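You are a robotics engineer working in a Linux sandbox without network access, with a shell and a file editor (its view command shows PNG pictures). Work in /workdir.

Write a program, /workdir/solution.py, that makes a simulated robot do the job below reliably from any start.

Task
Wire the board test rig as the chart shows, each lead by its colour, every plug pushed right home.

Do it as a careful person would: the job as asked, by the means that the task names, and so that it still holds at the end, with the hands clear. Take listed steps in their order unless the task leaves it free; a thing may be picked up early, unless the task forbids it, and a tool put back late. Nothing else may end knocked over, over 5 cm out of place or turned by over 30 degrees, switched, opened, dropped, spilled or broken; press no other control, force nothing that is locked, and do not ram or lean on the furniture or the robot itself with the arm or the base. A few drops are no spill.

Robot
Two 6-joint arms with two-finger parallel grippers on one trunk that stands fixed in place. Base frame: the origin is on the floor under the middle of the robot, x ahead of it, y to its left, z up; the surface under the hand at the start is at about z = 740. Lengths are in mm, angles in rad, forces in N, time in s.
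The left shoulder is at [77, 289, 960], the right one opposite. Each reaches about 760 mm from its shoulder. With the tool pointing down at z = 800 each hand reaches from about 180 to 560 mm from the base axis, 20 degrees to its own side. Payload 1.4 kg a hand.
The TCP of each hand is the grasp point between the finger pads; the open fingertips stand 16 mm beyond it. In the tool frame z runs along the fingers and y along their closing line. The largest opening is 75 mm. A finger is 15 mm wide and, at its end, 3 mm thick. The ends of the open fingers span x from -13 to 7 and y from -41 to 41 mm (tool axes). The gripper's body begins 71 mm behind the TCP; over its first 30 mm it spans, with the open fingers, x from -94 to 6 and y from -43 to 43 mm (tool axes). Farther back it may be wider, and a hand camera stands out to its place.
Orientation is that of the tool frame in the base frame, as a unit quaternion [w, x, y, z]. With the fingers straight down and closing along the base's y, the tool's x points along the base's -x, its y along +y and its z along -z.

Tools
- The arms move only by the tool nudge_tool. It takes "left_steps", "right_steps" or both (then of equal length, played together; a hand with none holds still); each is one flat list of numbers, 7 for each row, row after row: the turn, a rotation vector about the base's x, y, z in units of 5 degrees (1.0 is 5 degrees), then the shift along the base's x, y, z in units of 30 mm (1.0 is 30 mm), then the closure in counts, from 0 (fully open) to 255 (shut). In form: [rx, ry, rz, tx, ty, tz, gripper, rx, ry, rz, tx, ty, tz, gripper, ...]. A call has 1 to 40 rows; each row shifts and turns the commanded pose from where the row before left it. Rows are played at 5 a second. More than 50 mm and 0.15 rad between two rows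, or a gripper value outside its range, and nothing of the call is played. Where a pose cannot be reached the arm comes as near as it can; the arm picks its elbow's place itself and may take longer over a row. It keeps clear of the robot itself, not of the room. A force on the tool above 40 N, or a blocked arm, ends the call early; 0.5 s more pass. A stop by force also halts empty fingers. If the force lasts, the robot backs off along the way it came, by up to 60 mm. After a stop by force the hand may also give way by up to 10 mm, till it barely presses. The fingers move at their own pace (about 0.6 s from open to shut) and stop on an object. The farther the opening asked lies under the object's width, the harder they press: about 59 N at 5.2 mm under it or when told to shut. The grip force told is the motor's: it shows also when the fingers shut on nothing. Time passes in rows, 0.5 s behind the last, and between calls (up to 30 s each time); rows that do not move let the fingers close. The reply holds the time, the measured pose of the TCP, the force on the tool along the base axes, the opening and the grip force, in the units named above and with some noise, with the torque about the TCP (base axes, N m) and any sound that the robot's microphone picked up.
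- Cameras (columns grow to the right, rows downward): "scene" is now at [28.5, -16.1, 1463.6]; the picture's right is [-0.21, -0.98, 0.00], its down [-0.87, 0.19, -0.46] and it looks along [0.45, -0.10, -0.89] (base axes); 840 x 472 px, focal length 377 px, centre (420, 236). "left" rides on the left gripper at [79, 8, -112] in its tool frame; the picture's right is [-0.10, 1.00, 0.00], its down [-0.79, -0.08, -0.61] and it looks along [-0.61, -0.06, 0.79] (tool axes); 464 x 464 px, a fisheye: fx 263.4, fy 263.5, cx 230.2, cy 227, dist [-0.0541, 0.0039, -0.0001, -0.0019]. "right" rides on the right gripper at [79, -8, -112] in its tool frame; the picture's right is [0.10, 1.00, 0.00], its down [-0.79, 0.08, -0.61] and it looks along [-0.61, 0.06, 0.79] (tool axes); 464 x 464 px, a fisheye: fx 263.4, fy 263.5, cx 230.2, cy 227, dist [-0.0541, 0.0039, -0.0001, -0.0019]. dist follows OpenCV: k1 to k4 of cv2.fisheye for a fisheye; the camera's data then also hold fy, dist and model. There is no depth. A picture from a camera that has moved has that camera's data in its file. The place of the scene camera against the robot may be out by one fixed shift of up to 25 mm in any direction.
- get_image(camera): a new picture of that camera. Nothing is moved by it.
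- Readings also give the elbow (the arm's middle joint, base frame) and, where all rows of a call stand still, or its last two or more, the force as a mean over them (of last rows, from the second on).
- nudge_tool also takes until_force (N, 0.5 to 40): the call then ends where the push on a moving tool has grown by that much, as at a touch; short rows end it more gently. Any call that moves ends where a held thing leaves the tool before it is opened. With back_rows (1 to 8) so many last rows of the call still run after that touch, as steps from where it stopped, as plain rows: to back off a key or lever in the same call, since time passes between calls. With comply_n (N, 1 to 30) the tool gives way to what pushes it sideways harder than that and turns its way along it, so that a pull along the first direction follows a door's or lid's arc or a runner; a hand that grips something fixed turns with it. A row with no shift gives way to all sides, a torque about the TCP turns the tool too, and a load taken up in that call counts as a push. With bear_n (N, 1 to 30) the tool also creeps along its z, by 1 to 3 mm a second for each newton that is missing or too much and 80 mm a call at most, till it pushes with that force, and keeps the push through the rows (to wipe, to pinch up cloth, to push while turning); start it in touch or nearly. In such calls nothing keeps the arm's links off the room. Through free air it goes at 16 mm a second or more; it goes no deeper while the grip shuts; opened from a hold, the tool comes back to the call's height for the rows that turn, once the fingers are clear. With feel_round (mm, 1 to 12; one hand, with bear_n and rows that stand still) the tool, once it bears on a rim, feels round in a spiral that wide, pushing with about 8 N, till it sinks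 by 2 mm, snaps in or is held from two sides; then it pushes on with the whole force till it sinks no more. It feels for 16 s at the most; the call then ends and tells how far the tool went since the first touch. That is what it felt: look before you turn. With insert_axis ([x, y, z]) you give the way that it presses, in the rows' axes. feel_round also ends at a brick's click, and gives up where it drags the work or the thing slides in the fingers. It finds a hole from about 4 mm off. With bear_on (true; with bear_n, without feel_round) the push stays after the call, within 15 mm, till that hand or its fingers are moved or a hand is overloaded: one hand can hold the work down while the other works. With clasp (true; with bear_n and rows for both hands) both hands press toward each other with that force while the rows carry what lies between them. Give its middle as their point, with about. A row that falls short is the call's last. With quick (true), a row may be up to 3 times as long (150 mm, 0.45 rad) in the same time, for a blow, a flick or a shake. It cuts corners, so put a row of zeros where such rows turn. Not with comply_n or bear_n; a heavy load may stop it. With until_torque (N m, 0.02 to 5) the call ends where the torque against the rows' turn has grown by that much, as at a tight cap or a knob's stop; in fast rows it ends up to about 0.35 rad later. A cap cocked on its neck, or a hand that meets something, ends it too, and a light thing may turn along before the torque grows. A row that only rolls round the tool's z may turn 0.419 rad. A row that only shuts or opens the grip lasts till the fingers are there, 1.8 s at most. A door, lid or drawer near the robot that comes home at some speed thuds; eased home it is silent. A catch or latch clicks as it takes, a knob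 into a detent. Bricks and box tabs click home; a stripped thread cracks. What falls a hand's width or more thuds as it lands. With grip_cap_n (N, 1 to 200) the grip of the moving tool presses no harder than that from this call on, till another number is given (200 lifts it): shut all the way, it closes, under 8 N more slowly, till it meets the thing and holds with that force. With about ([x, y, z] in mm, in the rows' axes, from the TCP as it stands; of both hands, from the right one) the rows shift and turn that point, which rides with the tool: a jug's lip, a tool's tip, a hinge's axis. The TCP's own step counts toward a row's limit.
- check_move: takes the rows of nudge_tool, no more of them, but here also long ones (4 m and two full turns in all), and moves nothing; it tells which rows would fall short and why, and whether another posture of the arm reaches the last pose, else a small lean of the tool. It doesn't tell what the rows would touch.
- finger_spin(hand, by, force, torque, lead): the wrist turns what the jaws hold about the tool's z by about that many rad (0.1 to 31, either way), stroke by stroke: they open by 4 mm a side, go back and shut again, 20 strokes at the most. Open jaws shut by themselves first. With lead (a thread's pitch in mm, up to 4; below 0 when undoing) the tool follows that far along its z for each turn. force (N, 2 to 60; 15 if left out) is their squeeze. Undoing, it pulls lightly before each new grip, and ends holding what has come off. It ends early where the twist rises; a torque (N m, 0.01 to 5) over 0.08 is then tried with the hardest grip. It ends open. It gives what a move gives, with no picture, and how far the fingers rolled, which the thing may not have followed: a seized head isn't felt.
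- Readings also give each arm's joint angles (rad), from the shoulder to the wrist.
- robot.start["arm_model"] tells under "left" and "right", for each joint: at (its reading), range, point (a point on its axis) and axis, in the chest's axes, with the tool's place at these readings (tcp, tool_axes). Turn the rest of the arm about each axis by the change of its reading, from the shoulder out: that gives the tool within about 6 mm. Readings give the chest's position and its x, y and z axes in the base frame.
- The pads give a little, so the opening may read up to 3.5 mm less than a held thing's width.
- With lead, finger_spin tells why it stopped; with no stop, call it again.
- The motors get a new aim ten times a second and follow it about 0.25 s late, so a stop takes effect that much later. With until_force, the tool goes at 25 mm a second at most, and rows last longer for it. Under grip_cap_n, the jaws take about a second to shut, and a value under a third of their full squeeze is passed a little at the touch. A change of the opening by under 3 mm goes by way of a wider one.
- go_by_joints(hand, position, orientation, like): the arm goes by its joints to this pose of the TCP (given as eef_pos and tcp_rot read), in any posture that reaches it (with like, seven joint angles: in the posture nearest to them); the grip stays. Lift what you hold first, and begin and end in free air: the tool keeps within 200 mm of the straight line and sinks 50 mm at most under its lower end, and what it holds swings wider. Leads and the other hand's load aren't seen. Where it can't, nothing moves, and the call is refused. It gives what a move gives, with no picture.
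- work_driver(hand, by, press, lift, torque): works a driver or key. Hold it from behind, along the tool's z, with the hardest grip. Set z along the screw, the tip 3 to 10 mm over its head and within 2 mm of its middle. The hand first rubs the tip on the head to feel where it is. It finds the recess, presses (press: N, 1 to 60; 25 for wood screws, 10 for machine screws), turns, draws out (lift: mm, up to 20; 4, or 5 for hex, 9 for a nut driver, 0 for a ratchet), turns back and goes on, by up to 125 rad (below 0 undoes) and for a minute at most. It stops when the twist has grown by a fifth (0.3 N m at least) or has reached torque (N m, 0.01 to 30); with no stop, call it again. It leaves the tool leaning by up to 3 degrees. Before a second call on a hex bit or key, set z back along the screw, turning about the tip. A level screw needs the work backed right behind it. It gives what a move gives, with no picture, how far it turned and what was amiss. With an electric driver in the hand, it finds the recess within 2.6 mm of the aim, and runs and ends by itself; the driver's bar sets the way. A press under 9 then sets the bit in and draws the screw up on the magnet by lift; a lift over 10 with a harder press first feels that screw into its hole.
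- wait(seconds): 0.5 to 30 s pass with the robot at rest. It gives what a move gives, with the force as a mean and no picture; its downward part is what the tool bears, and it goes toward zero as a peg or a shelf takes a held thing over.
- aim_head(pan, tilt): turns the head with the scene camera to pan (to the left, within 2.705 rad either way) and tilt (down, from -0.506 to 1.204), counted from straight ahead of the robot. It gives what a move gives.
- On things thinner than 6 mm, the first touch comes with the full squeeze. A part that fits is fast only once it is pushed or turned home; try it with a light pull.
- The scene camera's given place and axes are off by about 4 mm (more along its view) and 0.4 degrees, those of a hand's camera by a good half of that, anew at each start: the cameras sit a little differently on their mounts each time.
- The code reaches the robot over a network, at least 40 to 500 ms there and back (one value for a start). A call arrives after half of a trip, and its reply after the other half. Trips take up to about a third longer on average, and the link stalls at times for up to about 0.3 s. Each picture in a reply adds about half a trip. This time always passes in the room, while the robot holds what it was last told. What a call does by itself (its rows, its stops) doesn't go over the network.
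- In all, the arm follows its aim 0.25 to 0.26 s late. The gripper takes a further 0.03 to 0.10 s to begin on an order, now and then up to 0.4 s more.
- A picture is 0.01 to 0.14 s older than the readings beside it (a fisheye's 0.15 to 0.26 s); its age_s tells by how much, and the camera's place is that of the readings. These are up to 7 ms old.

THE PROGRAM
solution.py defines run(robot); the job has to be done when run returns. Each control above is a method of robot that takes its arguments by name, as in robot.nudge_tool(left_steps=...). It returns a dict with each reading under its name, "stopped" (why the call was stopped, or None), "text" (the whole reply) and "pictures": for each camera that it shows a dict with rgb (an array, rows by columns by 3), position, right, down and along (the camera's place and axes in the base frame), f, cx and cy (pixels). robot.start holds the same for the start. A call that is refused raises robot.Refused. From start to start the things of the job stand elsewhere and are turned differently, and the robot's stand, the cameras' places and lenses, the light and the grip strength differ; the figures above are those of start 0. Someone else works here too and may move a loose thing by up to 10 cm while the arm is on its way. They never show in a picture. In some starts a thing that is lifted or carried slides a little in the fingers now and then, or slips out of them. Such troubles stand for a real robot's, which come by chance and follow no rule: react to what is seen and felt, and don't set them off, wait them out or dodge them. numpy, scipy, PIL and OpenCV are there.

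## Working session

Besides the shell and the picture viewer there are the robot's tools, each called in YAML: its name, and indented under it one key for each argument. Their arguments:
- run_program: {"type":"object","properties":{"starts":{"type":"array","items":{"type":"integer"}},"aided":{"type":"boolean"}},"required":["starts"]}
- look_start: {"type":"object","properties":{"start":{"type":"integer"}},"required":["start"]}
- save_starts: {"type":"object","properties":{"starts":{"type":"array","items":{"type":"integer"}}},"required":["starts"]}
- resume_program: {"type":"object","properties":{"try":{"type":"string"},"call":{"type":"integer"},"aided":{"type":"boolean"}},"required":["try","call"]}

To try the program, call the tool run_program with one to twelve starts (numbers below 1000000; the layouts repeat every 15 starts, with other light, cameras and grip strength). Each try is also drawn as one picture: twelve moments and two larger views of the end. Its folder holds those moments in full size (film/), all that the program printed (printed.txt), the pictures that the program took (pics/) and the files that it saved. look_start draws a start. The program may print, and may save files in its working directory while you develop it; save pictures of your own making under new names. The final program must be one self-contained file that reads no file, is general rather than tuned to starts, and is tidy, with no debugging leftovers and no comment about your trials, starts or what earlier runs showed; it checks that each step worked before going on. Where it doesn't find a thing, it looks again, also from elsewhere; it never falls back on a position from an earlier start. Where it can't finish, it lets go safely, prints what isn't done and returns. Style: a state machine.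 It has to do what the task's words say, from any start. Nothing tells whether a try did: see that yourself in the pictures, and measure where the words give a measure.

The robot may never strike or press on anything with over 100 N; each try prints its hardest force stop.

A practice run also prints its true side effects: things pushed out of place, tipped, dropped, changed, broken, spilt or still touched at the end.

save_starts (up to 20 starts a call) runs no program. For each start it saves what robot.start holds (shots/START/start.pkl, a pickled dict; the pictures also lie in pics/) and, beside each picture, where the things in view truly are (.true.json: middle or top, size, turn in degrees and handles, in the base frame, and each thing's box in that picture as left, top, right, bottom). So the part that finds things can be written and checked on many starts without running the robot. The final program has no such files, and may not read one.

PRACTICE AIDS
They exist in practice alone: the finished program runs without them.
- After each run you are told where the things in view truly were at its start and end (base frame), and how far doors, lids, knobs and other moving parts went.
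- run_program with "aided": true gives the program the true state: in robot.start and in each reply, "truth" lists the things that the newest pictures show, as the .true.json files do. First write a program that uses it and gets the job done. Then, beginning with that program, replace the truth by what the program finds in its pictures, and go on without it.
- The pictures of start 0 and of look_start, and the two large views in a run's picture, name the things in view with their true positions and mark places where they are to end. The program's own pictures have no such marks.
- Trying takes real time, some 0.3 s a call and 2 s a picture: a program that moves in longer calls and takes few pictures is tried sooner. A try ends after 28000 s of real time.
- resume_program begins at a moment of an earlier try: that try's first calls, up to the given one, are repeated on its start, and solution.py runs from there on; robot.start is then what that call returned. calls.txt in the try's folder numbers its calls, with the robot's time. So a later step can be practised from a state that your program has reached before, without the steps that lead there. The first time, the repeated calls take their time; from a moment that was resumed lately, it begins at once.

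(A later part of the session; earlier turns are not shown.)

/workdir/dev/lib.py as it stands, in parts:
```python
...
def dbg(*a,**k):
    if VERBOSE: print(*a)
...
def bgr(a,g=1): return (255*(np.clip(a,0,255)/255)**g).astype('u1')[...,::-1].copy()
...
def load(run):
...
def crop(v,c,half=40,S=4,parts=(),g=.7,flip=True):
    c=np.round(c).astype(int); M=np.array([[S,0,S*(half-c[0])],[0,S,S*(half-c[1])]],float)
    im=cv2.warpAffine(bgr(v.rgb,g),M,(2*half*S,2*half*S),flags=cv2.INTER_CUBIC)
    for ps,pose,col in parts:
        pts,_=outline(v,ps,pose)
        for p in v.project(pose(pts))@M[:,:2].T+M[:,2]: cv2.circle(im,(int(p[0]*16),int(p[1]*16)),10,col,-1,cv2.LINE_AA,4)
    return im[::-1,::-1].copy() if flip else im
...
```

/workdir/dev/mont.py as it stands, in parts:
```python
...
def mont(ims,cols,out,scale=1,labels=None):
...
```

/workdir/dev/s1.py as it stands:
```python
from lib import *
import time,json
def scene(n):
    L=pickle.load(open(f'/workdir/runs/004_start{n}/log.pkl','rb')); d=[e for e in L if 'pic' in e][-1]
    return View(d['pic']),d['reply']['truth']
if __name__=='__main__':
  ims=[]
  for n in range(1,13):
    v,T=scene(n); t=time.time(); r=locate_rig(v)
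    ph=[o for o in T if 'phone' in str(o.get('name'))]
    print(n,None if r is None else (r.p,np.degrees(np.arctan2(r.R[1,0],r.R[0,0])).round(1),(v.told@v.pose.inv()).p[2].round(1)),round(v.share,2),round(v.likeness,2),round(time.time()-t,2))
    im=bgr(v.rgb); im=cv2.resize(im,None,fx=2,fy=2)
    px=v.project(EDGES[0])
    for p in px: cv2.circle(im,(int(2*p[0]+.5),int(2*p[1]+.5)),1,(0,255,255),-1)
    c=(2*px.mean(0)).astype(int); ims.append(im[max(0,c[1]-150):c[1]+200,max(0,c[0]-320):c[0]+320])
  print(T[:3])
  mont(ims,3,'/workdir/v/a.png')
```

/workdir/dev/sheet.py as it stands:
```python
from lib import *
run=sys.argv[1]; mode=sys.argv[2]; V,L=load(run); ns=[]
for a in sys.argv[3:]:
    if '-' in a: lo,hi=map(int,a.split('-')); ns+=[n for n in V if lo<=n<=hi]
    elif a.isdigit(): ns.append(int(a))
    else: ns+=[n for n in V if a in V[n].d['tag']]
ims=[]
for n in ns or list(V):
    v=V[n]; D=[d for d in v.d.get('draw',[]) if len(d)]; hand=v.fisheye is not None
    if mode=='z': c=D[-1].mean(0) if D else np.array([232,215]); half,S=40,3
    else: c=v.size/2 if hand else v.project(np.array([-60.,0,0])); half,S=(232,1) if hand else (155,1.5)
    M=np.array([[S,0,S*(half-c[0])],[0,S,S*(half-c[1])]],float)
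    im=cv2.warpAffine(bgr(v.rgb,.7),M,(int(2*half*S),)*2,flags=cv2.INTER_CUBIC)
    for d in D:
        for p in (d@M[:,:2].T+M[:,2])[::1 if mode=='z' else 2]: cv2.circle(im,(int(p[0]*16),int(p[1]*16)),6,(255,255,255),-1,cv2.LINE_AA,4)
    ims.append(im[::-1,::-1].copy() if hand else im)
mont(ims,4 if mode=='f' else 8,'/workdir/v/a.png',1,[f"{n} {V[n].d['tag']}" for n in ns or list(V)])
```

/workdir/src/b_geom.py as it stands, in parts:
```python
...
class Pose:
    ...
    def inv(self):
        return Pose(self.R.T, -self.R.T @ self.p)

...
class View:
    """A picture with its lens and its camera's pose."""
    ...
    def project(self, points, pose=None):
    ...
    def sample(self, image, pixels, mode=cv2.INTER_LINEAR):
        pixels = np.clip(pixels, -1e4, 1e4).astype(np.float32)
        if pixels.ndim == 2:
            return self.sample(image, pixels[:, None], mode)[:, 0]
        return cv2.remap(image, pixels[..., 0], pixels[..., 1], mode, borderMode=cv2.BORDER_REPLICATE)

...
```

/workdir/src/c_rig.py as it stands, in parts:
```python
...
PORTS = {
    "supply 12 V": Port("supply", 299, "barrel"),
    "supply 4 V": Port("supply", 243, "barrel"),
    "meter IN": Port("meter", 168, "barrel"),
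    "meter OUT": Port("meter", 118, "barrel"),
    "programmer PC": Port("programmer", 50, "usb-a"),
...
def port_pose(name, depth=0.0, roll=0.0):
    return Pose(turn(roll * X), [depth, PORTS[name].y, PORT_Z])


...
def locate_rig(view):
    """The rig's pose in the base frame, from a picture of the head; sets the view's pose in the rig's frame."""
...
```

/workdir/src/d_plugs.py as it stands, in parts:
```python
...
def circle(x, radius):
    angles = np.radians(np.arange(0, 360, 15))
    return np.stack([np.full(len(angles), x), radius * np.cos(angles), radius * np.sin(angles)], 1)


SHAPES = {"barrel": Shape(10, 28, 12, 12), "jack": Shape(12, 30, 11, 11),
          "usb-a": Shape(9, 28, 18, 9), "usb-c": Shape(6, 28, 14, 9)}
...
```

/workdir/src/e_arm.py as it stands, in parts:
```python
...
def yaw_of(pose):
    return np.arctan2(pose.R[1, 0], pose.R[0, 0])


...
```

```bash
cd /workdir; cat dev/x1.py dev/x2.py; cat dev/mont.py; python3 - <<'E'
import pickle
s=pickle.load(open('/workdir/shots/0/start.pkl','rb'))
import numpy as np
np.set_printoptions(precision=2,suppress=True)
m=s['arm_model']['left']
for k,v in m.items(): print(k,np.array(v).round(2).tolist())
E
```

```text
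def experiment(self):
    arm, port, pin = self.arm, self.plan.port, self.shape.pin
    self.hold = self.fit_hold(self.look(), [0.01, 0.02, 0.01, 0.5, 0.3, 0.5]).pose
    for aside, up in ((0,0),(-1.2,0),(-2,0),(-3,0),(-4,0),(-1.6,1),(-1.6,-1)):
        goal = port_pose(port, -pin - 7, self.roll).shifted([0, aside, up])
        for gain in (1, 1, 0.7, 0.7):
            arm.creep(goal @ self.hold.inv(), gain)
            self.look()
            off = self.held(pin * X) - goal(pin * X)
            if np.abs(off[1:]).max() < 0.8 and abs(off[0]) < 2.5: break
        dbg("off", aside, up, off)
        arm.aim = arm.aim.shifted(self.rig.R @ (off * [0, -0.6, -0.6]))
        hover=arm.aim
        way = 7 - off[0] + 1.5
        arm.press(self.hold(pin * X), in_row((0, 0), (way, 0), 10) + in_row((way, 0), (way + 1.5, 3.5), 7))
        before=3.5
        for force in (3.5,5.5,7.5):
            if force>before: arm.press(self.hold(pin * X), in_row((0,before),(0,force),4)+[(0,force)]*4)
            before=force
            self.look()
            tip = self.held(pin * X) - port_pose(port).p
            dbg("tip", force, tip, ypr(self.held.R @ TOOL_DOWN))
            if tip[0]>2.2: break
        if tip[0]>1.2: arm.press(self.hold(pin * X), in_row((0,before),(-6,-7),6)+in_row((-6,-7),(-10,0),3))
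        arm.move([hover], stride=12)
def experiment(self):
    import re
    arm=self.arm
    def check(poses):
        rows=[]; before=arm.command
        for p in poses:
            g=arm.reading_for(p); st=before.step_to(g); rows+=[*np.degrees(st[:3])/5,*st[3:]/30,arm.closure]; before=g
        return self.robot._r.check_move(left_steps=[float(v) for v in rows])
    port=self.plan.port; start=self.held; H=self.hold.inv()
    dbg('roll',port_roll(arm,port,self.hold),start.p,ypr(arm.pose.R),arm.command.p,arm.read.p)
    before = port_pose(port, -self.shape.pin - 2 * HOVER, 0)
    raised = Pose(start.R, [min(start.p[0], -self.shape.pin - 25), start.p[1], 56])
    dbg(check([p@H for p in (raised, before.shifted([-10, 0, 26]), before)])['text'][:500])
    for z in (56,30):
      for x in (-15,-25,-35,-50):
        s=''
        for y in (170,195,220,243,260):
            t=Pose(np.eye(3),[x,y,z])@H
            r=check([Pose(np.eye(3),[0,170,110])@H,Pose(np.eye(3),[0,y,z])@H,t])
            m=re.findall(r'short by ([\d.]+) mm',r['text'])
            s+=f'{max(map(float,m)):5.0f}' if m else '   ok' if 'every row' in r['text'] else '    ?'
        dbg(z,x,s)
    r=self.robot._r.nudge_tool(left_steps=[float(v) for v in pickle.loads(ROWS)])
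    dbg(r['text'][:900].replace('\n',' | '))
import pickle; ROWS=b'\x80\x04\x95<\x02\x00\x00\x00\x00\x00\x00]\x94(G\xbf\xcd\xbe\x15v\x9a][G?\xe8\xfb\x02\x15\x8d4\xeeG\xbf\xef\xad\xa6\xf3\xad\x0b\xa6G\xbf\xc1W\xe3\xd7\xbcP\xbcG?\xbeI_\xc6=\xc0\xabG?\xd5\xc6\tm-\xc1\xabG@o\xe0\x00\x00\x00\x00\x00G\xbf\xcd\xbe\x15v\x9a][G?\xe8\xfb\x02\x15\x8d4\xeeG\xbf\xef\xad\xa6\xf3\xad\x0b\xa6G\xbf\xc1W\xe3\xd7\xbcP\xbcG?\xbeI_\xc6=\xc0\xabG?\xd5\xc6\tm-\xc1\xabG@o\xe0\x00\x00\x00\x00\x00G\xbf\xcd\xbe\x15v\x9a][G?\xe8\xfb\x02\x15\x8d4\xeeG\xbf\xef\xad\xa6\xf3\xad\x0b\xa6G\xbf\xc1W\xe3\xd7\xbcP\xbcG?\xbeI_\xc6=\xc0\xabG?\xd5\xc6\tm-\xc1\xabG@o\xe0\x00\x00\x00\x00\x00G\xbf\xcd\xbe\x15v\x9a][G?\xe8\xfb\x02\x15\x8d4\xeeG\xbf\xef\xad\xa6\xf3\xad\x0b\xa6G\xbf\xc1W\xe3\xd7\xbcP\xbcG?\xbeI_\xc6=\xc0\xabG?\xd5\xc6\tm-\xc1\xabG@o\xe0\x00\x00\x00\x00\x00G?\xa2\xf57\xa2\xa2\xe3"G\xbf\xeeG\xc8k\xfe\xedAG?\xd7,\xe6%\x15_,G\xbf\xd2\x8a(\x8d\xc8\x1d\xefG?\xce=\xcc\x13\x92\xd3aG\xbf\xb3v\x19\xc5\xbcv\xc1G@o\xe0\x00\x00\x00\x00\x00G?\xa2\xf57\xa2\xa2\xe3"G\xbf\xeeG\xc8k\xfe\xedAG?\xd7,\xe6%\x15_,G\xbf\xd2\x8a(\x8d\xc8\x1d\xefG?\xce=\xcc\x13\x92\xd3aG\xbf\xb3v\x19\xc5\xbcv\xc1G@o\xe0\x00\x00\x00\x00\x00G?\xa2\xf57\xa2\xa2\xe3"G\xbf\xeeG\xc8k\xfe\xedAG?\xd7,\xe6%\x15_,G\xbf\xd2\x8a(\x8d\xc8\x1d\xefG?\xce=\xcc\x13\x92\xd3aG\xbf\xb3v\x19\xc5\xbcv\xc1G@o\xe0\x00\x00\x00\x00\x00G\xbfh\x81\x90\x91\xeb \xe1G\xbfF$\x9a\xd4Z\x93lG?Lf\xfc\x16\x9d \xe2G?\xbe\x05\xc9R\xd9\x0e\x89G?\xbd\xaa\x8c\xe6V/\xbcG\xbf\xdb\xed\x90\xfan\tUG@o\xe0\x00\x00\x00\x00\x00G\xbfh\x81\x90\x91\xeb \xe1G\xbfF$\x9a\xd4Z\x93lG?Lf\xfc\x16\x9d \xe2G?\xbe\x05\xc9R\xd9\x0e\x89G?\xbd\xaa\x8c\xe6V/\xbcG\xbf\xdb\xed\x90\xfan\tUG@o\xe0\x00\x00\x00\x00\x00e.'
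import sys,cv2,numpy as np
def mont(ims,cols,out,scale=1,labels=None):
    ims=[cv2.resize(i,None,fx=scale,fy=scale,interpolation=cv2.INTER_CUBIC) if scale!=1 else i.copy() for i in ims]
    h=max(i.shape[0] for i in ims); w=max(i.shape[1] for i in ims)
    rows=(len(ims)+cols-1)//cols
    M=np.zeros((rows*h,cols*w,3),np.uint8)
    for k,i in enumerate(ims):
        if i.ndim==2: i=cv2.cvtColor(i,cv2.COLOR_GRAY2BGR)
        if labels: cv2.putText(i,str(labels[k]),(3,14),0,.45,(0,255,255),1,cv2.LINE_AA)
        M[k//cols*h:k//cols*h+i.shape[0],k%cols*w:k%cols*w+i.shape[1]]=i
    cv2.imwrite(out,M)
if __name__=='__main__':
    out,cols,scale,*fs=sys.argv[1:]
    mont([cv2.imread(f) for f in fs],int(cols),out,float(scale),[f.split('/')[-1][:-4] for f in fs])
at [0.57, 0.33, 0.0, 1.41, 1.39, 1.57, 0.57]
range [[-2.58, 3.02], [-1.54, 2.06], [0.0, 0.0], [0.03, 3.05], [-1.54, 1.54], [0.03, 3.11], [-2.06, 2.06]]
point [[60.0, 300.0, -40.9], [76.8, 289.2, 0.0], [76.8, 289.2, 0.0], [148.5, 243.1, 249.9], [360.1, 107.1, 268.1], [394.0, 85.3, 194.5], [361.1, 106.4, 158.8]]
axis [[0.0, 0.0, -1.0], [0.54, 0.84, 0.0], [0.0, 0.0, 0.0], [0.54, 0.84, 0.0], [0.54, 0.84, 0.0], [0.84, -0.54, 0.01], [-0.01, 0.01, 1.0]]Traceback (most recent call last):
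  File "<stdin>", line 6, in <module>
numpy._core._exceptions._UFuncOutputCastingError: Cannot cast ufunc 'multiply' output from dtype('float64') to dtype('bool') with casting rule 'same_kind'
```

```bash
cd /workdir/dev; cat > l1.py <<'E'
from lib import *
import json
out={}
for s in range(15):
    st=pickle.load(open(f'/workdir/shots/{s}/start.pkl','rb'))
    v=View(st['pictures']['scene']); rig=locate_rig(v)
    T={}
    for cam in('scene','left','right'):
        d=json.load(open(f'/workdir/shots/{s}/pics/000_{cam}.true.json')); d=d if isinstance(d,list) else d.get('things',d)
        for x in d:
            if 'plug' in x['name']: T[(x['name'],tuple(x['centre']))]=x
    o=f"{s:2d} rig {rig.p[:2].round()} {np.degrees(yaw_of(rig)):.0f} sh {np.round(st['chest position'])} :"
    out[s]=(rig.R,rig.p,list(T.values()))
    for (n,c),x in T.items():
        p=rig.inv()(c); o+=f" {n[:3]}({p[0]:.0f},{p[1]:.0f},{(x['yaw']+90-np.degrees(yaw_of(rig))+90)%180-90:.0f})"
    print(o)
pickle.dump(out,open('layouts.pkl','wb'))
E
python3 l1.py
```

```text
 0 rig [512.  12.] 0 sh [  0.   0. 960.] : red(-97,188,24) red(-74,137,24) bla(-174,-9,-19) bla(-193,-62,-20) blu(-64,-24,13) blu(-52,-79,13) yel(-37,-267,-3) yel(-41,-323,-3)Traceback (most recent call last):
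  File "/workdir/dev/l1.py", line 12, in <module>
    o=f"{s:2d} rig {rig.p[:2].round()} {np.degrees(yaw_of(rig)):.0f} sh {np.round(st['chest position'])} :"
                    ^^^^^
AttributeError: 'NoneType' object has no attribute 'p'
```

```bash
cd /workdir/dev; cat > l1.py <<'E'
from lib import *
import json
out={}
S=pickle.load(open('scenes.pkl','rb')); print(type(S), len(S))
for s in range(15):
    T={}
    for cam in('scene','left','right'):
        d=json.load(open(f'/workdir/shots/{s}/pics/000_{cam}.true.json')); d=d if isinstance(d,list) else d.get('things',d)
        for x in d: T[(x['name'],tuple(x.get('centre',[0,0,0])))]=x
    cover=[x for (n,c),x in T.items() if n=='orange back cover']
    o=f"{s:2d} cover {cover[0]['centre'][:2] if cover else None} {cover[0]['yaw'] if cover else ''}:"
    for (n,c),x in T.items():
        if 'plug' in n: o+=f" {n[:3]}({c[0]:.0f},{c[1]:.0f},{(x['yaw']+180)%180-90:.0f})"
    print(o)
print({n for n,c in T})
E
python3 l1.py; cat s3.py | head -30
```

```text
<class 'dict'> 12
 0 cover [416.0, -500.0] -90.0: red(414,200,24) red(437,149,24) bla(338,2,-19) bla(319,-51,-20) blu(448,-12,13) blu(460,-67,13) yel(476,-255,-3) yel(473,-311,-3)
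 1 cover None : red(389,145,-16) red(373,91,-16) bla(404,28,14) bla(418,-26,14) blu(417,-94,-7) blu(409,-149,-7) yel(447,-248,-1) yel(446,-304,-1)
 2 cover None : red(405,121,-6) red(400,66,-6) bla(392,21,17) bla(408,-32,17) blu(468,-120,0) blu(466,-176,0) yel(394,-237,19) yel(412,-290,19)
 3 cover [366.0, -500.0] -90.0: red(382,205,8) red(373,148,2) bla(403,84,-37) bla(374,43,-37) blu(359,-90,9) blu(382,-139,9) yel(363,-199,-25) yel(346,-241,-23)
 4 cover [366.0, -550.0] -90.0: red(332,126,-16) red(317,72,-16) bla(401,48,2) bla(403,-8,2) blu(342,-81,-7) blu(334,-136,-7) yel(400,-166,-15) yel(386,-220,-15)
 5 cover [416.0, -550.0] -90.0: red(399,155,-7) red(392,100,-7) bla(403,41,-14) bla(389,-14,-14) blu(405,-92,-32) blu(375,-139,-32) yel(450,-189,3) yel(453,-245,3)
 6 cover [416.0, -450.0] -90.0: red(375,228,-32) red(345,181,-32) bla(405,127,-6) bla(399,71,-6) blu(463,59,-2) blu(460,3,-2) yel(436,-67,-15) yel(421,-121,-15)
 7 cover None : red(297,436,59) red(345,407,59) bla(328,290,49) bla(370,253,49) blu(450,227,60) blu(498,198,60) yel(623,122,58) yel(670,93,58)
 8 cover [366.0, -500.0] -90.0: red(335,198,19) red(352,145,19) bla(310,56,0) bla(315,-7,-5) blu(422,15,2) blu(425,-41,3) yel(392,-190,7) yel(399,-246,7)
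 9 cover [416.0, -550.0] -90.0: red(449,142,37) red(483,97,37) bla(381,32,-11) bla(371,-23,-10) blu(439,-75,18) blu(455,-128,18) yel(402,-242,-1) yel(401,-298,-1)
10 cover [416.0, -450.0] -90.0: red(332,209,-1) red(331,154,-1) bla(467,121,-24) bla(445,70,-24) blu(424,26,-5) blu(418,-30,-5) yel(436,-72,25) yel(459,-123,25)
11 cover None : red(452,214,-6) red(446,159,-6) bla(450,115,1) bla(451,59,1) blu(462,12,-5) blu(455,-44,-5) yel(383,-63,13) yel(396,-117,13)
12 cover None : red(435,173,-9) red(426,118,-9) bla(363,69,3) bla(365,12,2) blu(472,64,-8) blu(463,8,-8) yel(459,-114,-5) yel(454,-169,-5)
13 cover [416.0, -550.0] -90.0: red(392,157,10) red(402,102,10) bla(385,21,-3) bla(383,-35,-3) blu(443,-84,20) blu(460,-137,20) yel(403,-245,17) yel(419,-299,17)
14 cover [416.0, -500.0] -90.0: red(464,220,-11) red(454,165,-11) bla(364,70,22) bla(385,18,22) blu(438,-122,22) blu(462,-174,25) yel(405,-185,0) yel(399,-237,1)
{'blue plug', 'orange back cover', 'yellow plug', 'blue lead', 'black lead', 'red lead', 'red plug', 'black plug', 'yellow lead'}
from s1 import *
S=pickle.load(open('scenes.pkl','rb'))
KINDS={'red':['barrel'],'black':['barrel'],'blue':['usb-a','usb-c'],'yellow':['jack']}
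for n in range(1,13):
    v,T=scene(n); R,p,rR,rp=S[n]; v.pose=Pose(R,p); r=Pose(rR,rp); t=time.time(); s=''
    rows=[]
    for col in KINDS:
        P=find_plugs(v,col,KINDS[col]); tr=[o for o in T if o['name']==col+' plug']
        for pl in P:
            sh=SHAPES[pl.kind]; c=r(pl.pose((sh.pin-sh.length-10)/2*X)); o=min(tr,key=lambda o:np.linalg.norm(c-o['centre']))
            yaw=np.degrees(np.arctan2(*(rR@pl.pose.R)[[1,0],0])); 
            rows.append((col,pl,c-o['centre'],(yaw-o['yaw']-90+180)%360-180,o['size']))
    m=np.median([x[2] for x in rows],0)
    print(n,round(time.time()-t,1),m.round(1),' | '.join(f"{c[:3]}{p.kind[-1] if c=='blue' else ''}{'!' if c=='blue' and (max(sz[:2])>16)!=(p.kind=='usb-a') else ''} {p.score:.2f} {np.linalg.norm((e-m)[:2]):.0f} {y:.0f}" for c,p,e,y,sz in rows))
```

```bash
cd /workdir/dev; cat > v1.py <<'E'
from lib import *
ims=[];labs=[]
for run,ns in (('015_start2',(227,229,231,233)),('015_start3',(236,238,240,242)),('015_start0',(248,250,252,254))):
    V,L=load(run)
    ns=[n for n in V if ns[0]-2<=n<=ns[0]+9][:5]
    for n in ns:
        v=V[n]; c=v.project(np.array([0,0,8.]),v.mount)
        ims.append(crop(v,c,42,3,g=.55)); labs.append(f'{run[-1]} {n}')
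mont(ims,5,'/workdir/v/a.png',1,labs)
E
python3 v1.py
```

```text
(no output)
```

View /workdir/v/a.png

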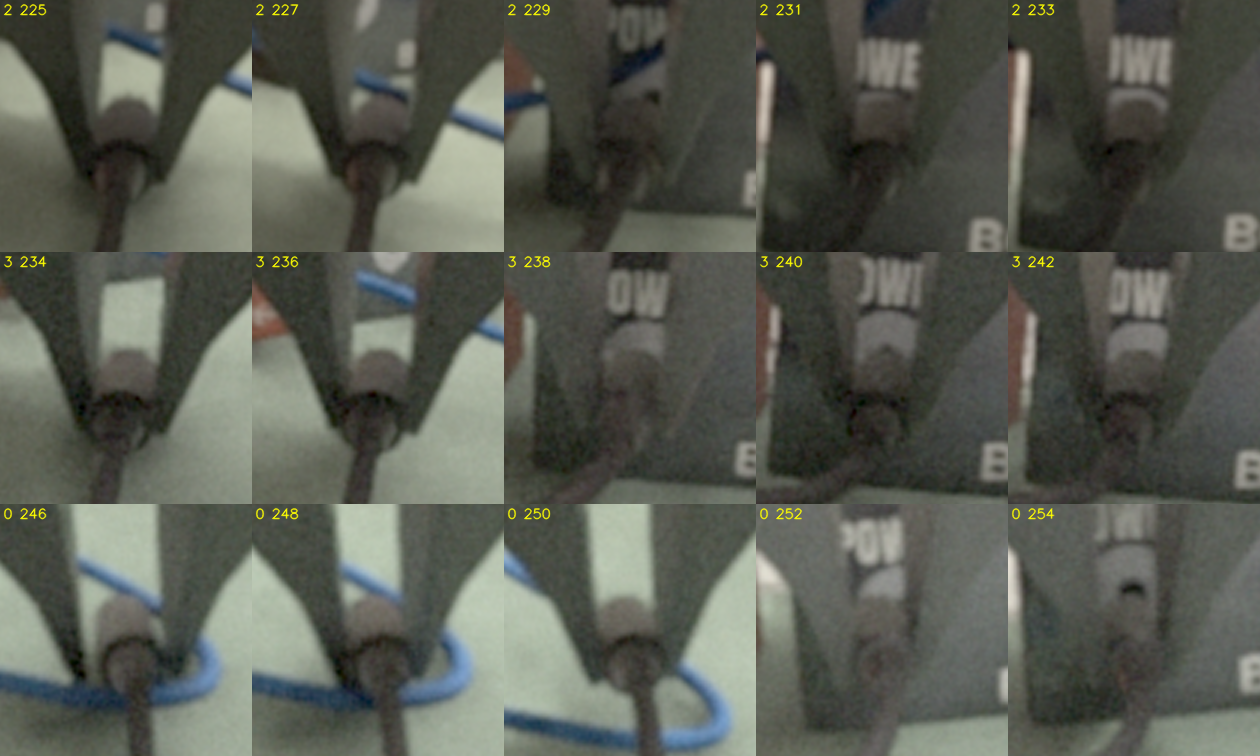

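```bash
cd /workdir; for s in 0 1 2 3 4 7; do grep -h " pushed " runs/015_start$s/dbg.txt | awk '{print $4, $NF}'; done | sort | uniq -c; echo; for s in 0 1 2 3 4 7; do grep -h -A1 " ring " runs/015_start$s/dbg.txt | grep -v "^--" | grep -v state | awk '{ if ($3=="ring") printf "\n%s %s %s", $4,$5,$NF; else if ($3=="seat") printf " %s %s sh %s", $(NF-4),$(NF-3),$NF}' | awk -v s=$s '{if ($3<0.5 || $NF<0.6) printf "%s: %s | ", s, $0}'; done; echo; grep -h " tip " runs/015_start[01234]/dbg.txt | cut -c16-40 | tr '\n' ' '; grep -h "out of reach" runs/015_start7/dbg.txt | head -2; sed -n '/^ 79[0-9]/,$p' runs/015_start7/dbg.txt | cut -c1-120 | head -40
```

```text
     13 13.00 False
     40 13.00 True
     11 17.00 False
      2 17.00 True
     10 22.00 False
      1 22.00 True

0:  | 0: tester POWER 0.51 [-0.2 0.4 sh 0.59 | 1:  | 1: meter OUT 0.32 -0.05 0. sh 0.98 | 1: tester POWER 0.35 0.11 -0.2 sh 0.73 | 1: meter OUT 0.34 1.61 -0.11 sh 0.92 | 1: tester POWER 0.46 0.12 -0. sh 0.72 | 2:  | 2: programmer PHONE 0.49 0.03 -0. sh 0.96 | 2: meter OUT 0.42 -0.02 0. sh 1.00 | 2: tester POWER 0.03 | 2: meter OUT 0.41 -0.05 0. sh 0.90 | 2: programmer PHONE 0.49 [-1.33 0.05 sh 0.99 | 2: programmer PHONE 0.48 0.09 -0. sh 0.93 | 2: programmer PHONE 0.49 0.03 -0. sh 0.92 | 3:  | 3: meter OUT 0.47 0.08 -0. sh 0.94 | 3: tester POWER 0.09 | 3: tester POWER 0.46 0.29 0.13 sh 0.67 | 3: meter OUT 0.47 0.1 0. sh 0.94 | 4:  | 4: meter OUT 0.21 | 4: meter OUT 0.17 | 7:  | 7: supply 4 0.06 | 7: tester AUDIO 0.03 | 7: meter OUT 0.43 -0.2 -0. sh 0.98 | 7: tester POWER 0.49 [0.71 0.01 sh 0.82 | 7: programmer PHONE 0.61 0.04 0. sh 0.38 | 
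[5.48 0.12 0.26] aim [0.  [ 6.3  -0.71 -0.3 ] aim [ [5.17 0.02 0.83] aim [0.  [ 8.57  0.85 -0.54] aim [ [ 3.9  -0.21 -0.6 ] aim [ [-0.53  2.17 -1.67] aim [ [1.5  0.35 0.15] aim [0.  [5.61 0.18 0.02] aim [0.  [ 4.77 -0.46 -1.13] aim [ [ 5.93 -0.23 -0.28] aim [ [5.26 0.1  0.11] aim [0.  [ 7.71 -0.01 -0.05] aim [ [ 9.52  1.52 -0.34] aim [ [ 4.27  0.1  -0.57] aim [ [1.59 0.9  0.04] aim [0.  [ 5.91 -0.06  0.44] aim [ [ 2.89 -0.35 -2.52] aim [ [ 5.48 -0.2   0.18] aim [ [ 5.25 -0.48  0.14] aim [ [ 7.05  0.35 -0.09] aim [ [ 9.02  1.32 -0.91] aim [ [ 3.49  0.4  -0.73] aim [ [ 1.78  0.56 -0.06] aim [ [6.76 0.05 0.46] aim [0.  [3.05 2.37 1.74] aim [0.  [4.28 2.56 5.11] aim [0.  [5.84 0.03 0.14] aim [0.  [4.18 0.36 0.42] aim [0.  [ 6.69  0.11 -0.2 ] aim [ [ 6.81  0.61 -0.15] aim [ [ 3.99  0.1  -0.35] aim [ [ 1.45  0.56 -0.12] aim [ [5.35 0.01 0.18] aim [0.  [3.02 2.22 1.88] aim [0.  [5.   2.04 1.77] aim [0.  [ 5.58 -0.22  0.37] aim [ [ 5.37 -0.53  0.32] aim [ [ 7.12 -0.    0.29] aim [ [ 4.15 -0.05 -0.52] aim [ [ 1.59  0.61 -0.01] aim [ [ 6.02 -0.12 -1.14] aim [ [4.44 0.58 6.43] aim [0.   790  1148 TEXT ['hardest press of base, trunk or arm so far: 46 N']
 791  1148 off [ 0.   -0.19 -0.75] 0.70
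 791  1148 state touch
 792  1154 TEXT ['hardest press of base, trunk or arm so far: 46 N']
 793  1154 tip [ 4.69 -0.01  1.29] aim [0. 0.]
 793  1154 state push
 794  1156 TEXT ['heard: snap', 'hardest press of base, trunk or arm so far: 46 N']
 795  1156 pushed 13.00 [10.95 -0.04  1.43] True
 795  1156 state release
 796  1158 TEXT ['hardest press of base, trunk or arm so far: 46 N']
 797  1164 TEXT ['hardest press of base, trunk or arm so far: 46 N']
 798  1166 TEXT ['hardest press of base, trunk or arm so far: 46 N']
 799  1166 ring tester POWER 0.49
 799  1166 seat tester POWER [0.71 0.01 0.02] share 0.82
 799  1166 state next_lead
 799  1166 state inspect
 800  1169 TEXT ['hardest press of base, trunk or arm so far: 46 N']
 801  1169 ring meter OUT 0.59
 801  1169 seat meter OUT [ 0.4  -0.25  0.  ] share 0.88
 802  1171 TEXT ['hardest press of base, trunk or arm so far: 46 N']
 803  1171 ring programmer PHONE 0.61
 803  1171 seat programmer PHONE [-2.29  0.04  0.  ] share 0.38
 804  1173 TEXT ['hardest press of base, trunk or arm so far: 46 N']
 805  1173 ring tester POWER 0.73
 805  1173 seat tester POWER [-4.1  -0.12 -0.01] share 0.62
 805  1173 state regrip
 806  1175 TEXT ['hardest press of base, trunk or arm so far: 46 N']
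 808  1178 TEXT ['hardest press of base, trunk or arm so far: 46 N']
 810  1182 TEXT ['hardest press of base, trunk or arm so far: 46 N']
 812  1185 TEXT ['hardest press of base, trunk or arm so far: 46 N']
 814  1187 TEXT ['hardest press of base, trunk or arm so far: 46 N']
 814  1187 regrip gap 11.00
 814  1187 state push
 815  1190 TEXT ['hardest press of base, trunk or arm so far: 46 N']
 816  1190 pushed 13.00 [ 5.71 -0.58 -0.5 ] False
 817  1193 TEXT ['hardest press of base, trunk or arm so far: 46 N']
 818  1193 pushed 17.00 [ 5.8  -0.82 -0.59] False
 819  1196 TEXT ['hardest press of base, trunk or arm so far: 46 N']
 820  1196 pushed 22.00 [ 5.87 -0.92 -0.64] False
 820  1196 state release
```

```bash
cd /workdir; grep -n " seat programmer" runs/015_start2/dbg.txt | cut -c1-100; grep -n "seat tester POWER" runs/015_start[01237]/dbg.txt | cut -c1-120; cd dev; cat > v2.py <<'E'
from lib import *
import re
ims=[];labs=[]
for s in (0,1,2,3,4,7):
    V,L=load(f'015_start{s}')
    for l in open(f'/workdir/runs/015_start{s}/dbg.txt'):
        w=l.split()
        if len(w)>4 and w[2]=='ring' and (w[4]=='POWER' or w[4]=='PHONE' and s in(2,7) or w[4]=='OUT' and s==4):
            n=int(w[0]); v=V[n]; port=w[3]+' '+w[4]; sh=SHAPES[PORTS[port].kind]
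            ims.append(crop(v,v.project(port_pose(port,-12).p),36,3,g=.55,parts=[((sh.body,sh.relief),port_pose(port),(0,255,255))] if 0 else ())); labs.append(f'{s} {n} {w[4]}')
mont(ims,6,'/workdir/v/a.png',1,labs)
E
python3 v2.py
```

```text
155: 150   207 seat programmer PHONE [-0.93  0.03 -0.  ] share 0.96
357: 353   503 seat programmer PHONE [-2.28 -0.16 -0.  ] share 0.97
369: 372   529 seat programmer PHONE [-1.33  0.05 -0.01] share 0.99
381: 391   555 seat programmer PHONE [-0.55  0.09 -0.  ] share 0.93
393: 410   580 seat programmer PHONE [ 0.08  0.03 -0.  ] share 0.92
runs/015_start0/dbg.txt:242: 266   367 seat tester POWER [-0.2   0.4  -0.02] share 0.59
runs/015_start0/dbg.txt:254: 277   381 seat tester POWER [0.32 0.41 0.  ] share 0.77
runs/015_start1/dbg.txt:264: 249   415 seat tester POWER [ 0.11 -0.2  -0.03] share 0.73
runs/015_start1/dbg.txt:276: 263   439 seat tester POWER [-0.49  0.12 -0.  ] share 0.72
runs/015_start3/dbg.txt:264: 287   493 seat tester POWER [ 0.29  0.13 -0.01] share 0.67
runs/015_start3/dbg.txt:276: 301   517 seat tester POWER [-0.1  0.3 -0. ] share 0.63
runs/015_start7/dbg.txt:1069: 799  1166 seat tester POWER [0.71 0.01 0.02] share 0.82
runs/015_start7/dbg.txt:1080: 805  1173 seat tester POWER [-4.1  -0.12 -0.01] share 0.62
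runs/015_start7/dbg.txt:1100: 824  1202 seat tester POWER [ 0.4  -0.02  0.01] share 0.68
```

View /workdir/v/a.png

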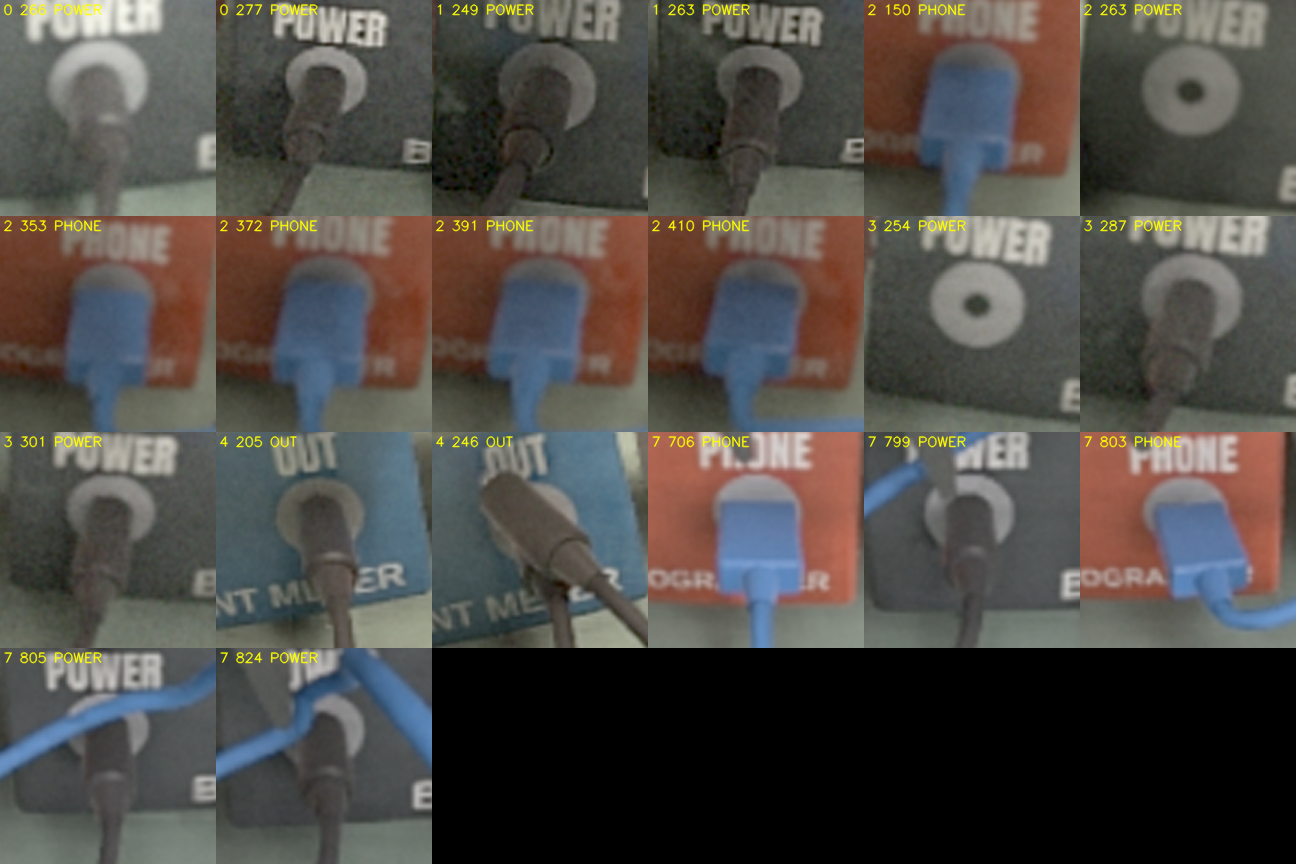

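```bash
cd /workdir/dev; python3 - <<'E'
from lib import *
V,L=load('015_start2')
for n in (150,353,372,391,410):
    print(n,[(x['centre'],x['size'][0]) for x in V[n].d['truth'] if x['name']=='blue plug'])
E
python3 sheet.py 015_start7 f 771 773 775 779 783 785 799 805
```

```text
150 [([500.0, -43.0, 770.0], 18.0), ([470.0, -171.0, 744.0], 14.0)]
353 [([500.0, -44.0, 769.0], 18.0), ([499.0, -158.0, 770.0], 14.0)]
372 [([500.0, -43.0, 769.0], 18.0), ([499.0, -158.0, 770.0], 14.0)]
391 [([500.0, -43.0, 770.0], 18.0), ([499.0, -158.0, 770.0], 14.0)]
410 [([500.0, -43.0, 771.0], 18.0), ([499.0, -158.0, 770.0], 14.0)]
```

View /workdir/v/a.png

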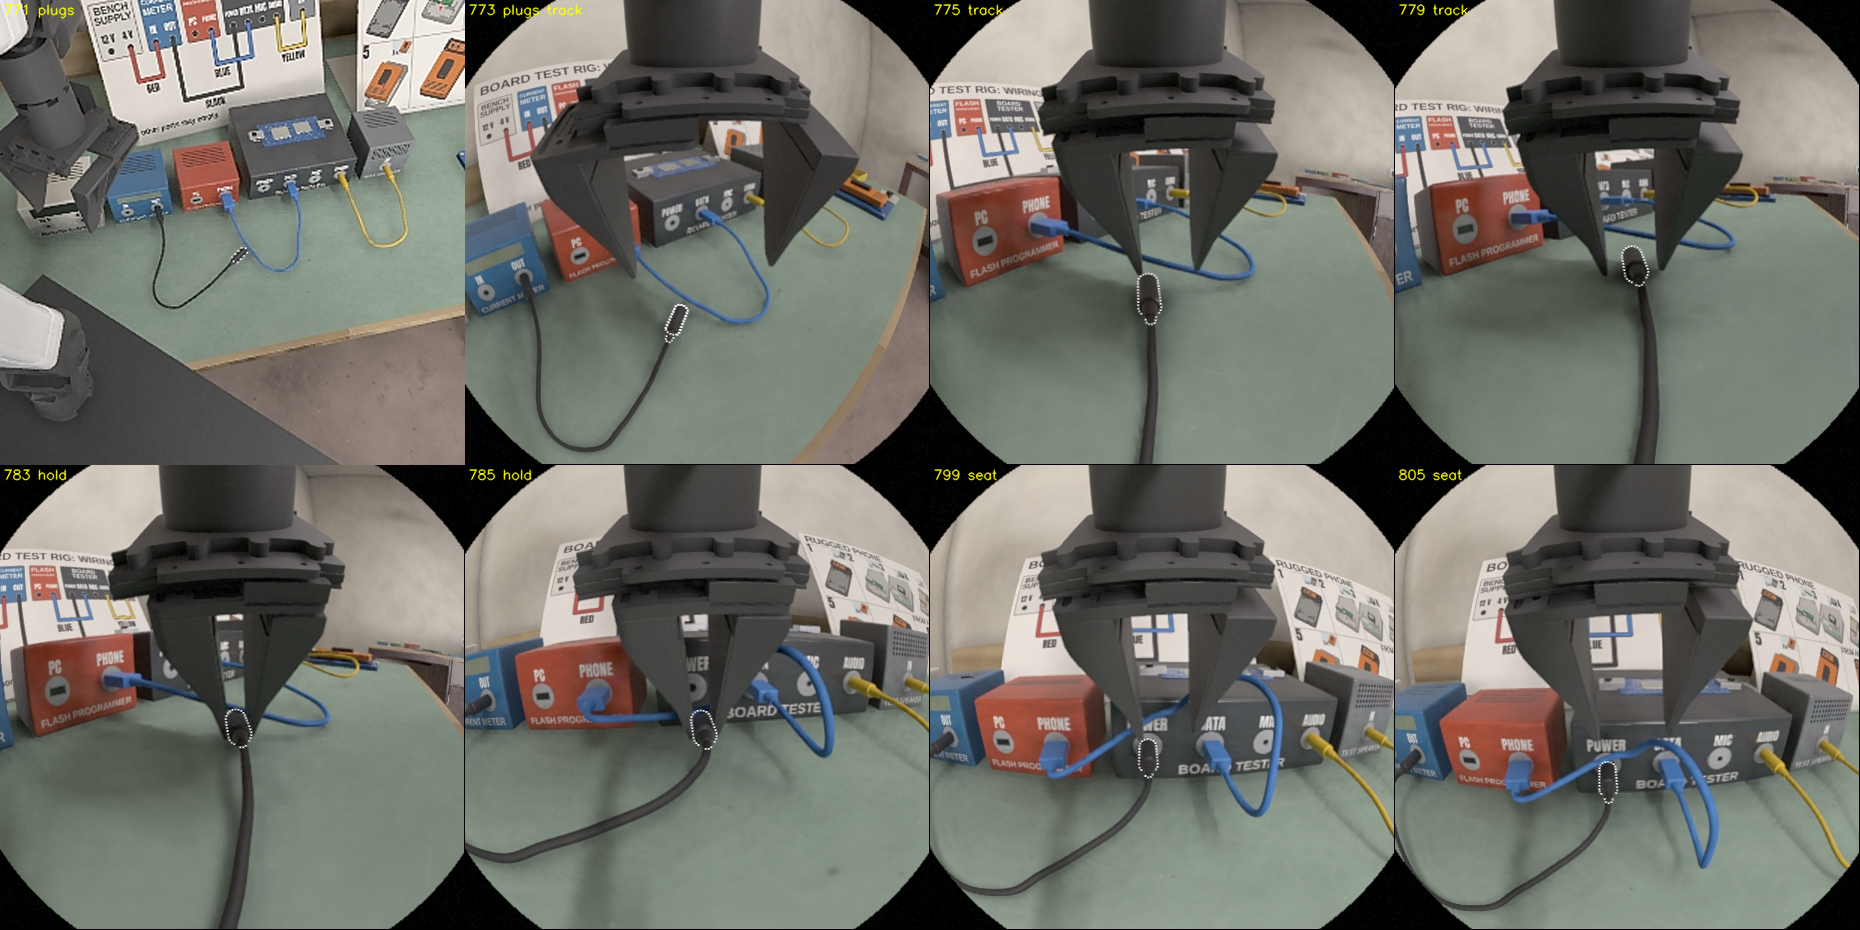

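```bash
cd /workdir; for s in 0 1 2 3 4; do echo "start $s"; awk '$3=="state"{st=$4} $3=="plugs" && st=="survey"{ $1="";$2="";$3=""; print}' runs/015_start$s/dbg.txt | uniq | head -8 | sed 's/barrel//g;s/jack//g;s/\. / /g;s/\.\]/]/g;s/ 0\.[0-9]*\]/]/g;s/  */ /g' | tr '\n' ';'; echo; done; cd dev; python3 - <<'E'
from lib import *
ims=[];labs=[]
for s in (0,1,2,3,4):
    V,L=load(f'015_start{s}')
    ns=[n for n in V if V[n].fisheye is None and 'plugs' in V[n].d['tag']][5:8]
    for n in ns:
        v=V[n]; y,x=np.meshgrid(np.arange(300,-340,-1.5),np.arange(30,-270,-1.5))
        ims.append(bgr(v.sample(v.rgb,v.project(np.stack([x,y,0*x+5],-1)),cv2.INTER_CUBIC),.7)); labs.append(f'{s} {n}')
mont(ims,3,'/workdir/v/a.png',1,labs)
E
```

```text
start 0
 red [ [-87 200] 25] [ [-64 149] 25]; red [ [-57 136] -33]; yellow [ [ -25 -264] -4] [ [ -27 -320] -4]; yellow [ [ -28 -322] -25]; blue [usb-a [-53 -15] 14] [usb-c [-39 -70] 14]; blue [usb-c [ -9 -79] 0]; black [ [-141 13] -6] [ [-125 -41] 0]; black [ [-136 -59] -65];
start 1
 red [ [-127 130] -16] [ [-112 183] -18]; red [ [-125 113] -65]; yellow [ [ -53 -206] -2] [ [ -55 -262] -2]; yellow [ [ -36 -278] -16]; blue [usb-a [-83 -52] -6] [usb-c [ -89 -108] -6]; blue [usb-c [ -83 -116] -47]; black [ [-95 76] 14] [ [-81 22] 14]; black [ [-72 1] -41];
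start 2
 red [ [-95 163] -6] [ [-100 107] -6]; red [ [-99 99] -56]; yellow [ [-108 -190] 18] [ [ -89 -243] 18]; yellow [ [ -41 -279] -18]; blue [usb-a [-30 -77] 0] [usb-c [ -31 -134] 0]; black [ [-107 -3] -51];
start 3
 red [ [-68 201] 9] [ [-76 142] 2]; red [ [-69 117] -31]; yellow [ [-106 -253] -22] [ [ -89 -212] -25]; yellow [ [ -80 -297] -41]; blue [usb-c [ -67 -144] 9] [usb-a [-91 -95] 9]; blue [usb-c [ -63 -148] -45]; black [ [-90 32] -58] [ [-52 63] -61];
start 4
 red [ [-117 165] -16] [ [-133 111] -16]; red [ [-133 99] -72]; yellow [ [ -64 -181] -16] [ [ -50 -126] -14]; yellow [ [ -31 -175] 49]; yellow [ [ -31 -174] 51]; yellow [ [ -31 -175] 49]; yellow [ [ -30 -174] 49]; yellow [ [ -31 -175] 49];
```

View /workdir/v/a.png

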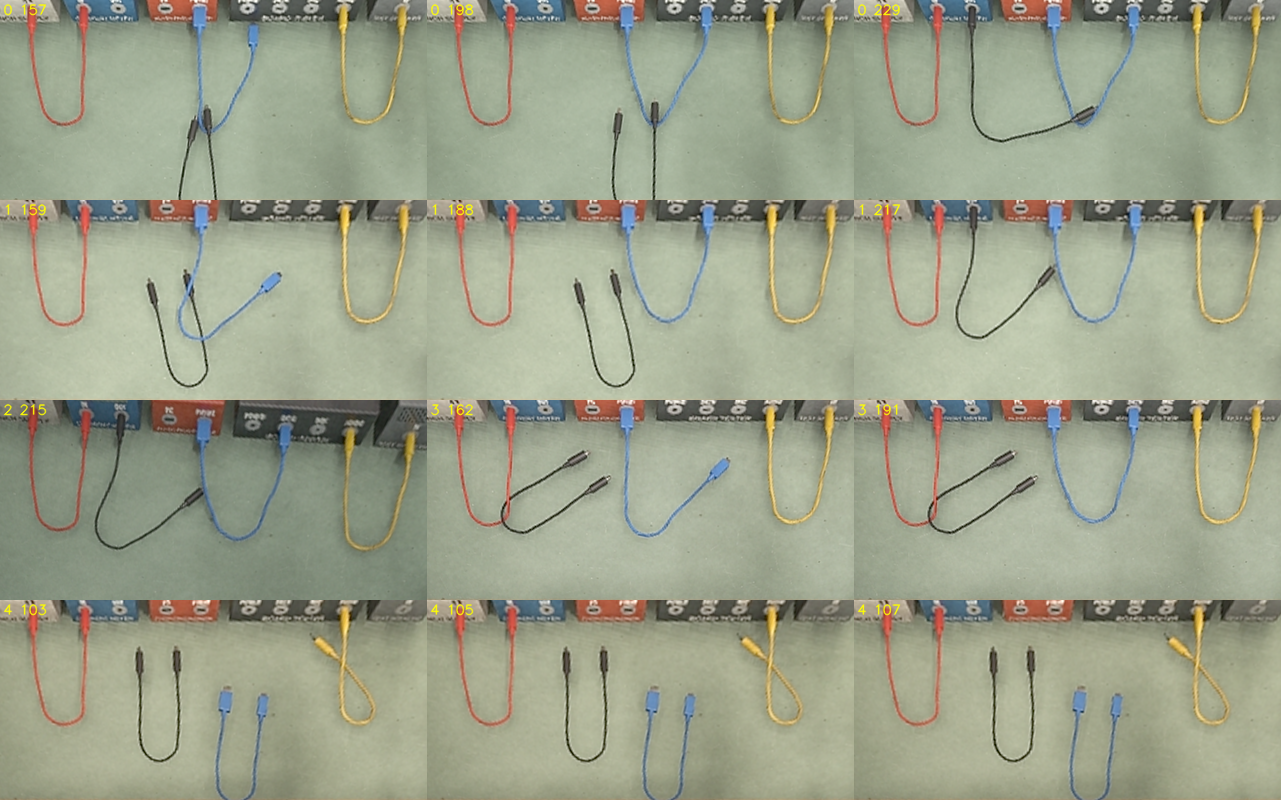

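```bash
cd /workdir/dev; cat > v3.py <<'E'
from lib import *
ims=[];labs=[]
for s,n in ((4,183),(4,185),(0,248),(0,250),(7,754),(7,756),(1,107),(1,109),(4,80),(4,82),(4,218),(4,220)):
    V,L=load(f'015_start{s}')
    if n not in V: n+=1
    v=V[n]; c=v.project(np.array([0,0,8.]),v.mount); half,S=36,3
    im=crop(v,c,half,S,g=.55,flip=False); c=np.round(c)
    for p in (v.d['draw'][-1]-c+half)*S if v.d['draw'] else (): cv2.circle(im,(int(p[0]*16),int(p[1]*16)),8,(255,255,255),-1,cv2.LINE_AA,4)
    ims.append(im[::-1,::-1].copy()); labs.append(f'{s} {n}')
    print(s,[l.strip()[:110] for l in open(f'/workdir/runs/015_start{s}/dbg.txt') if l.startswith(f'{n:4d}') and 'hold' in l])
mont(ims,6,'/workdir/v/a.png',1,labs)
E
python3 v3.py
```

```text
bash:  4265 Killed                     python3 v3.py
```

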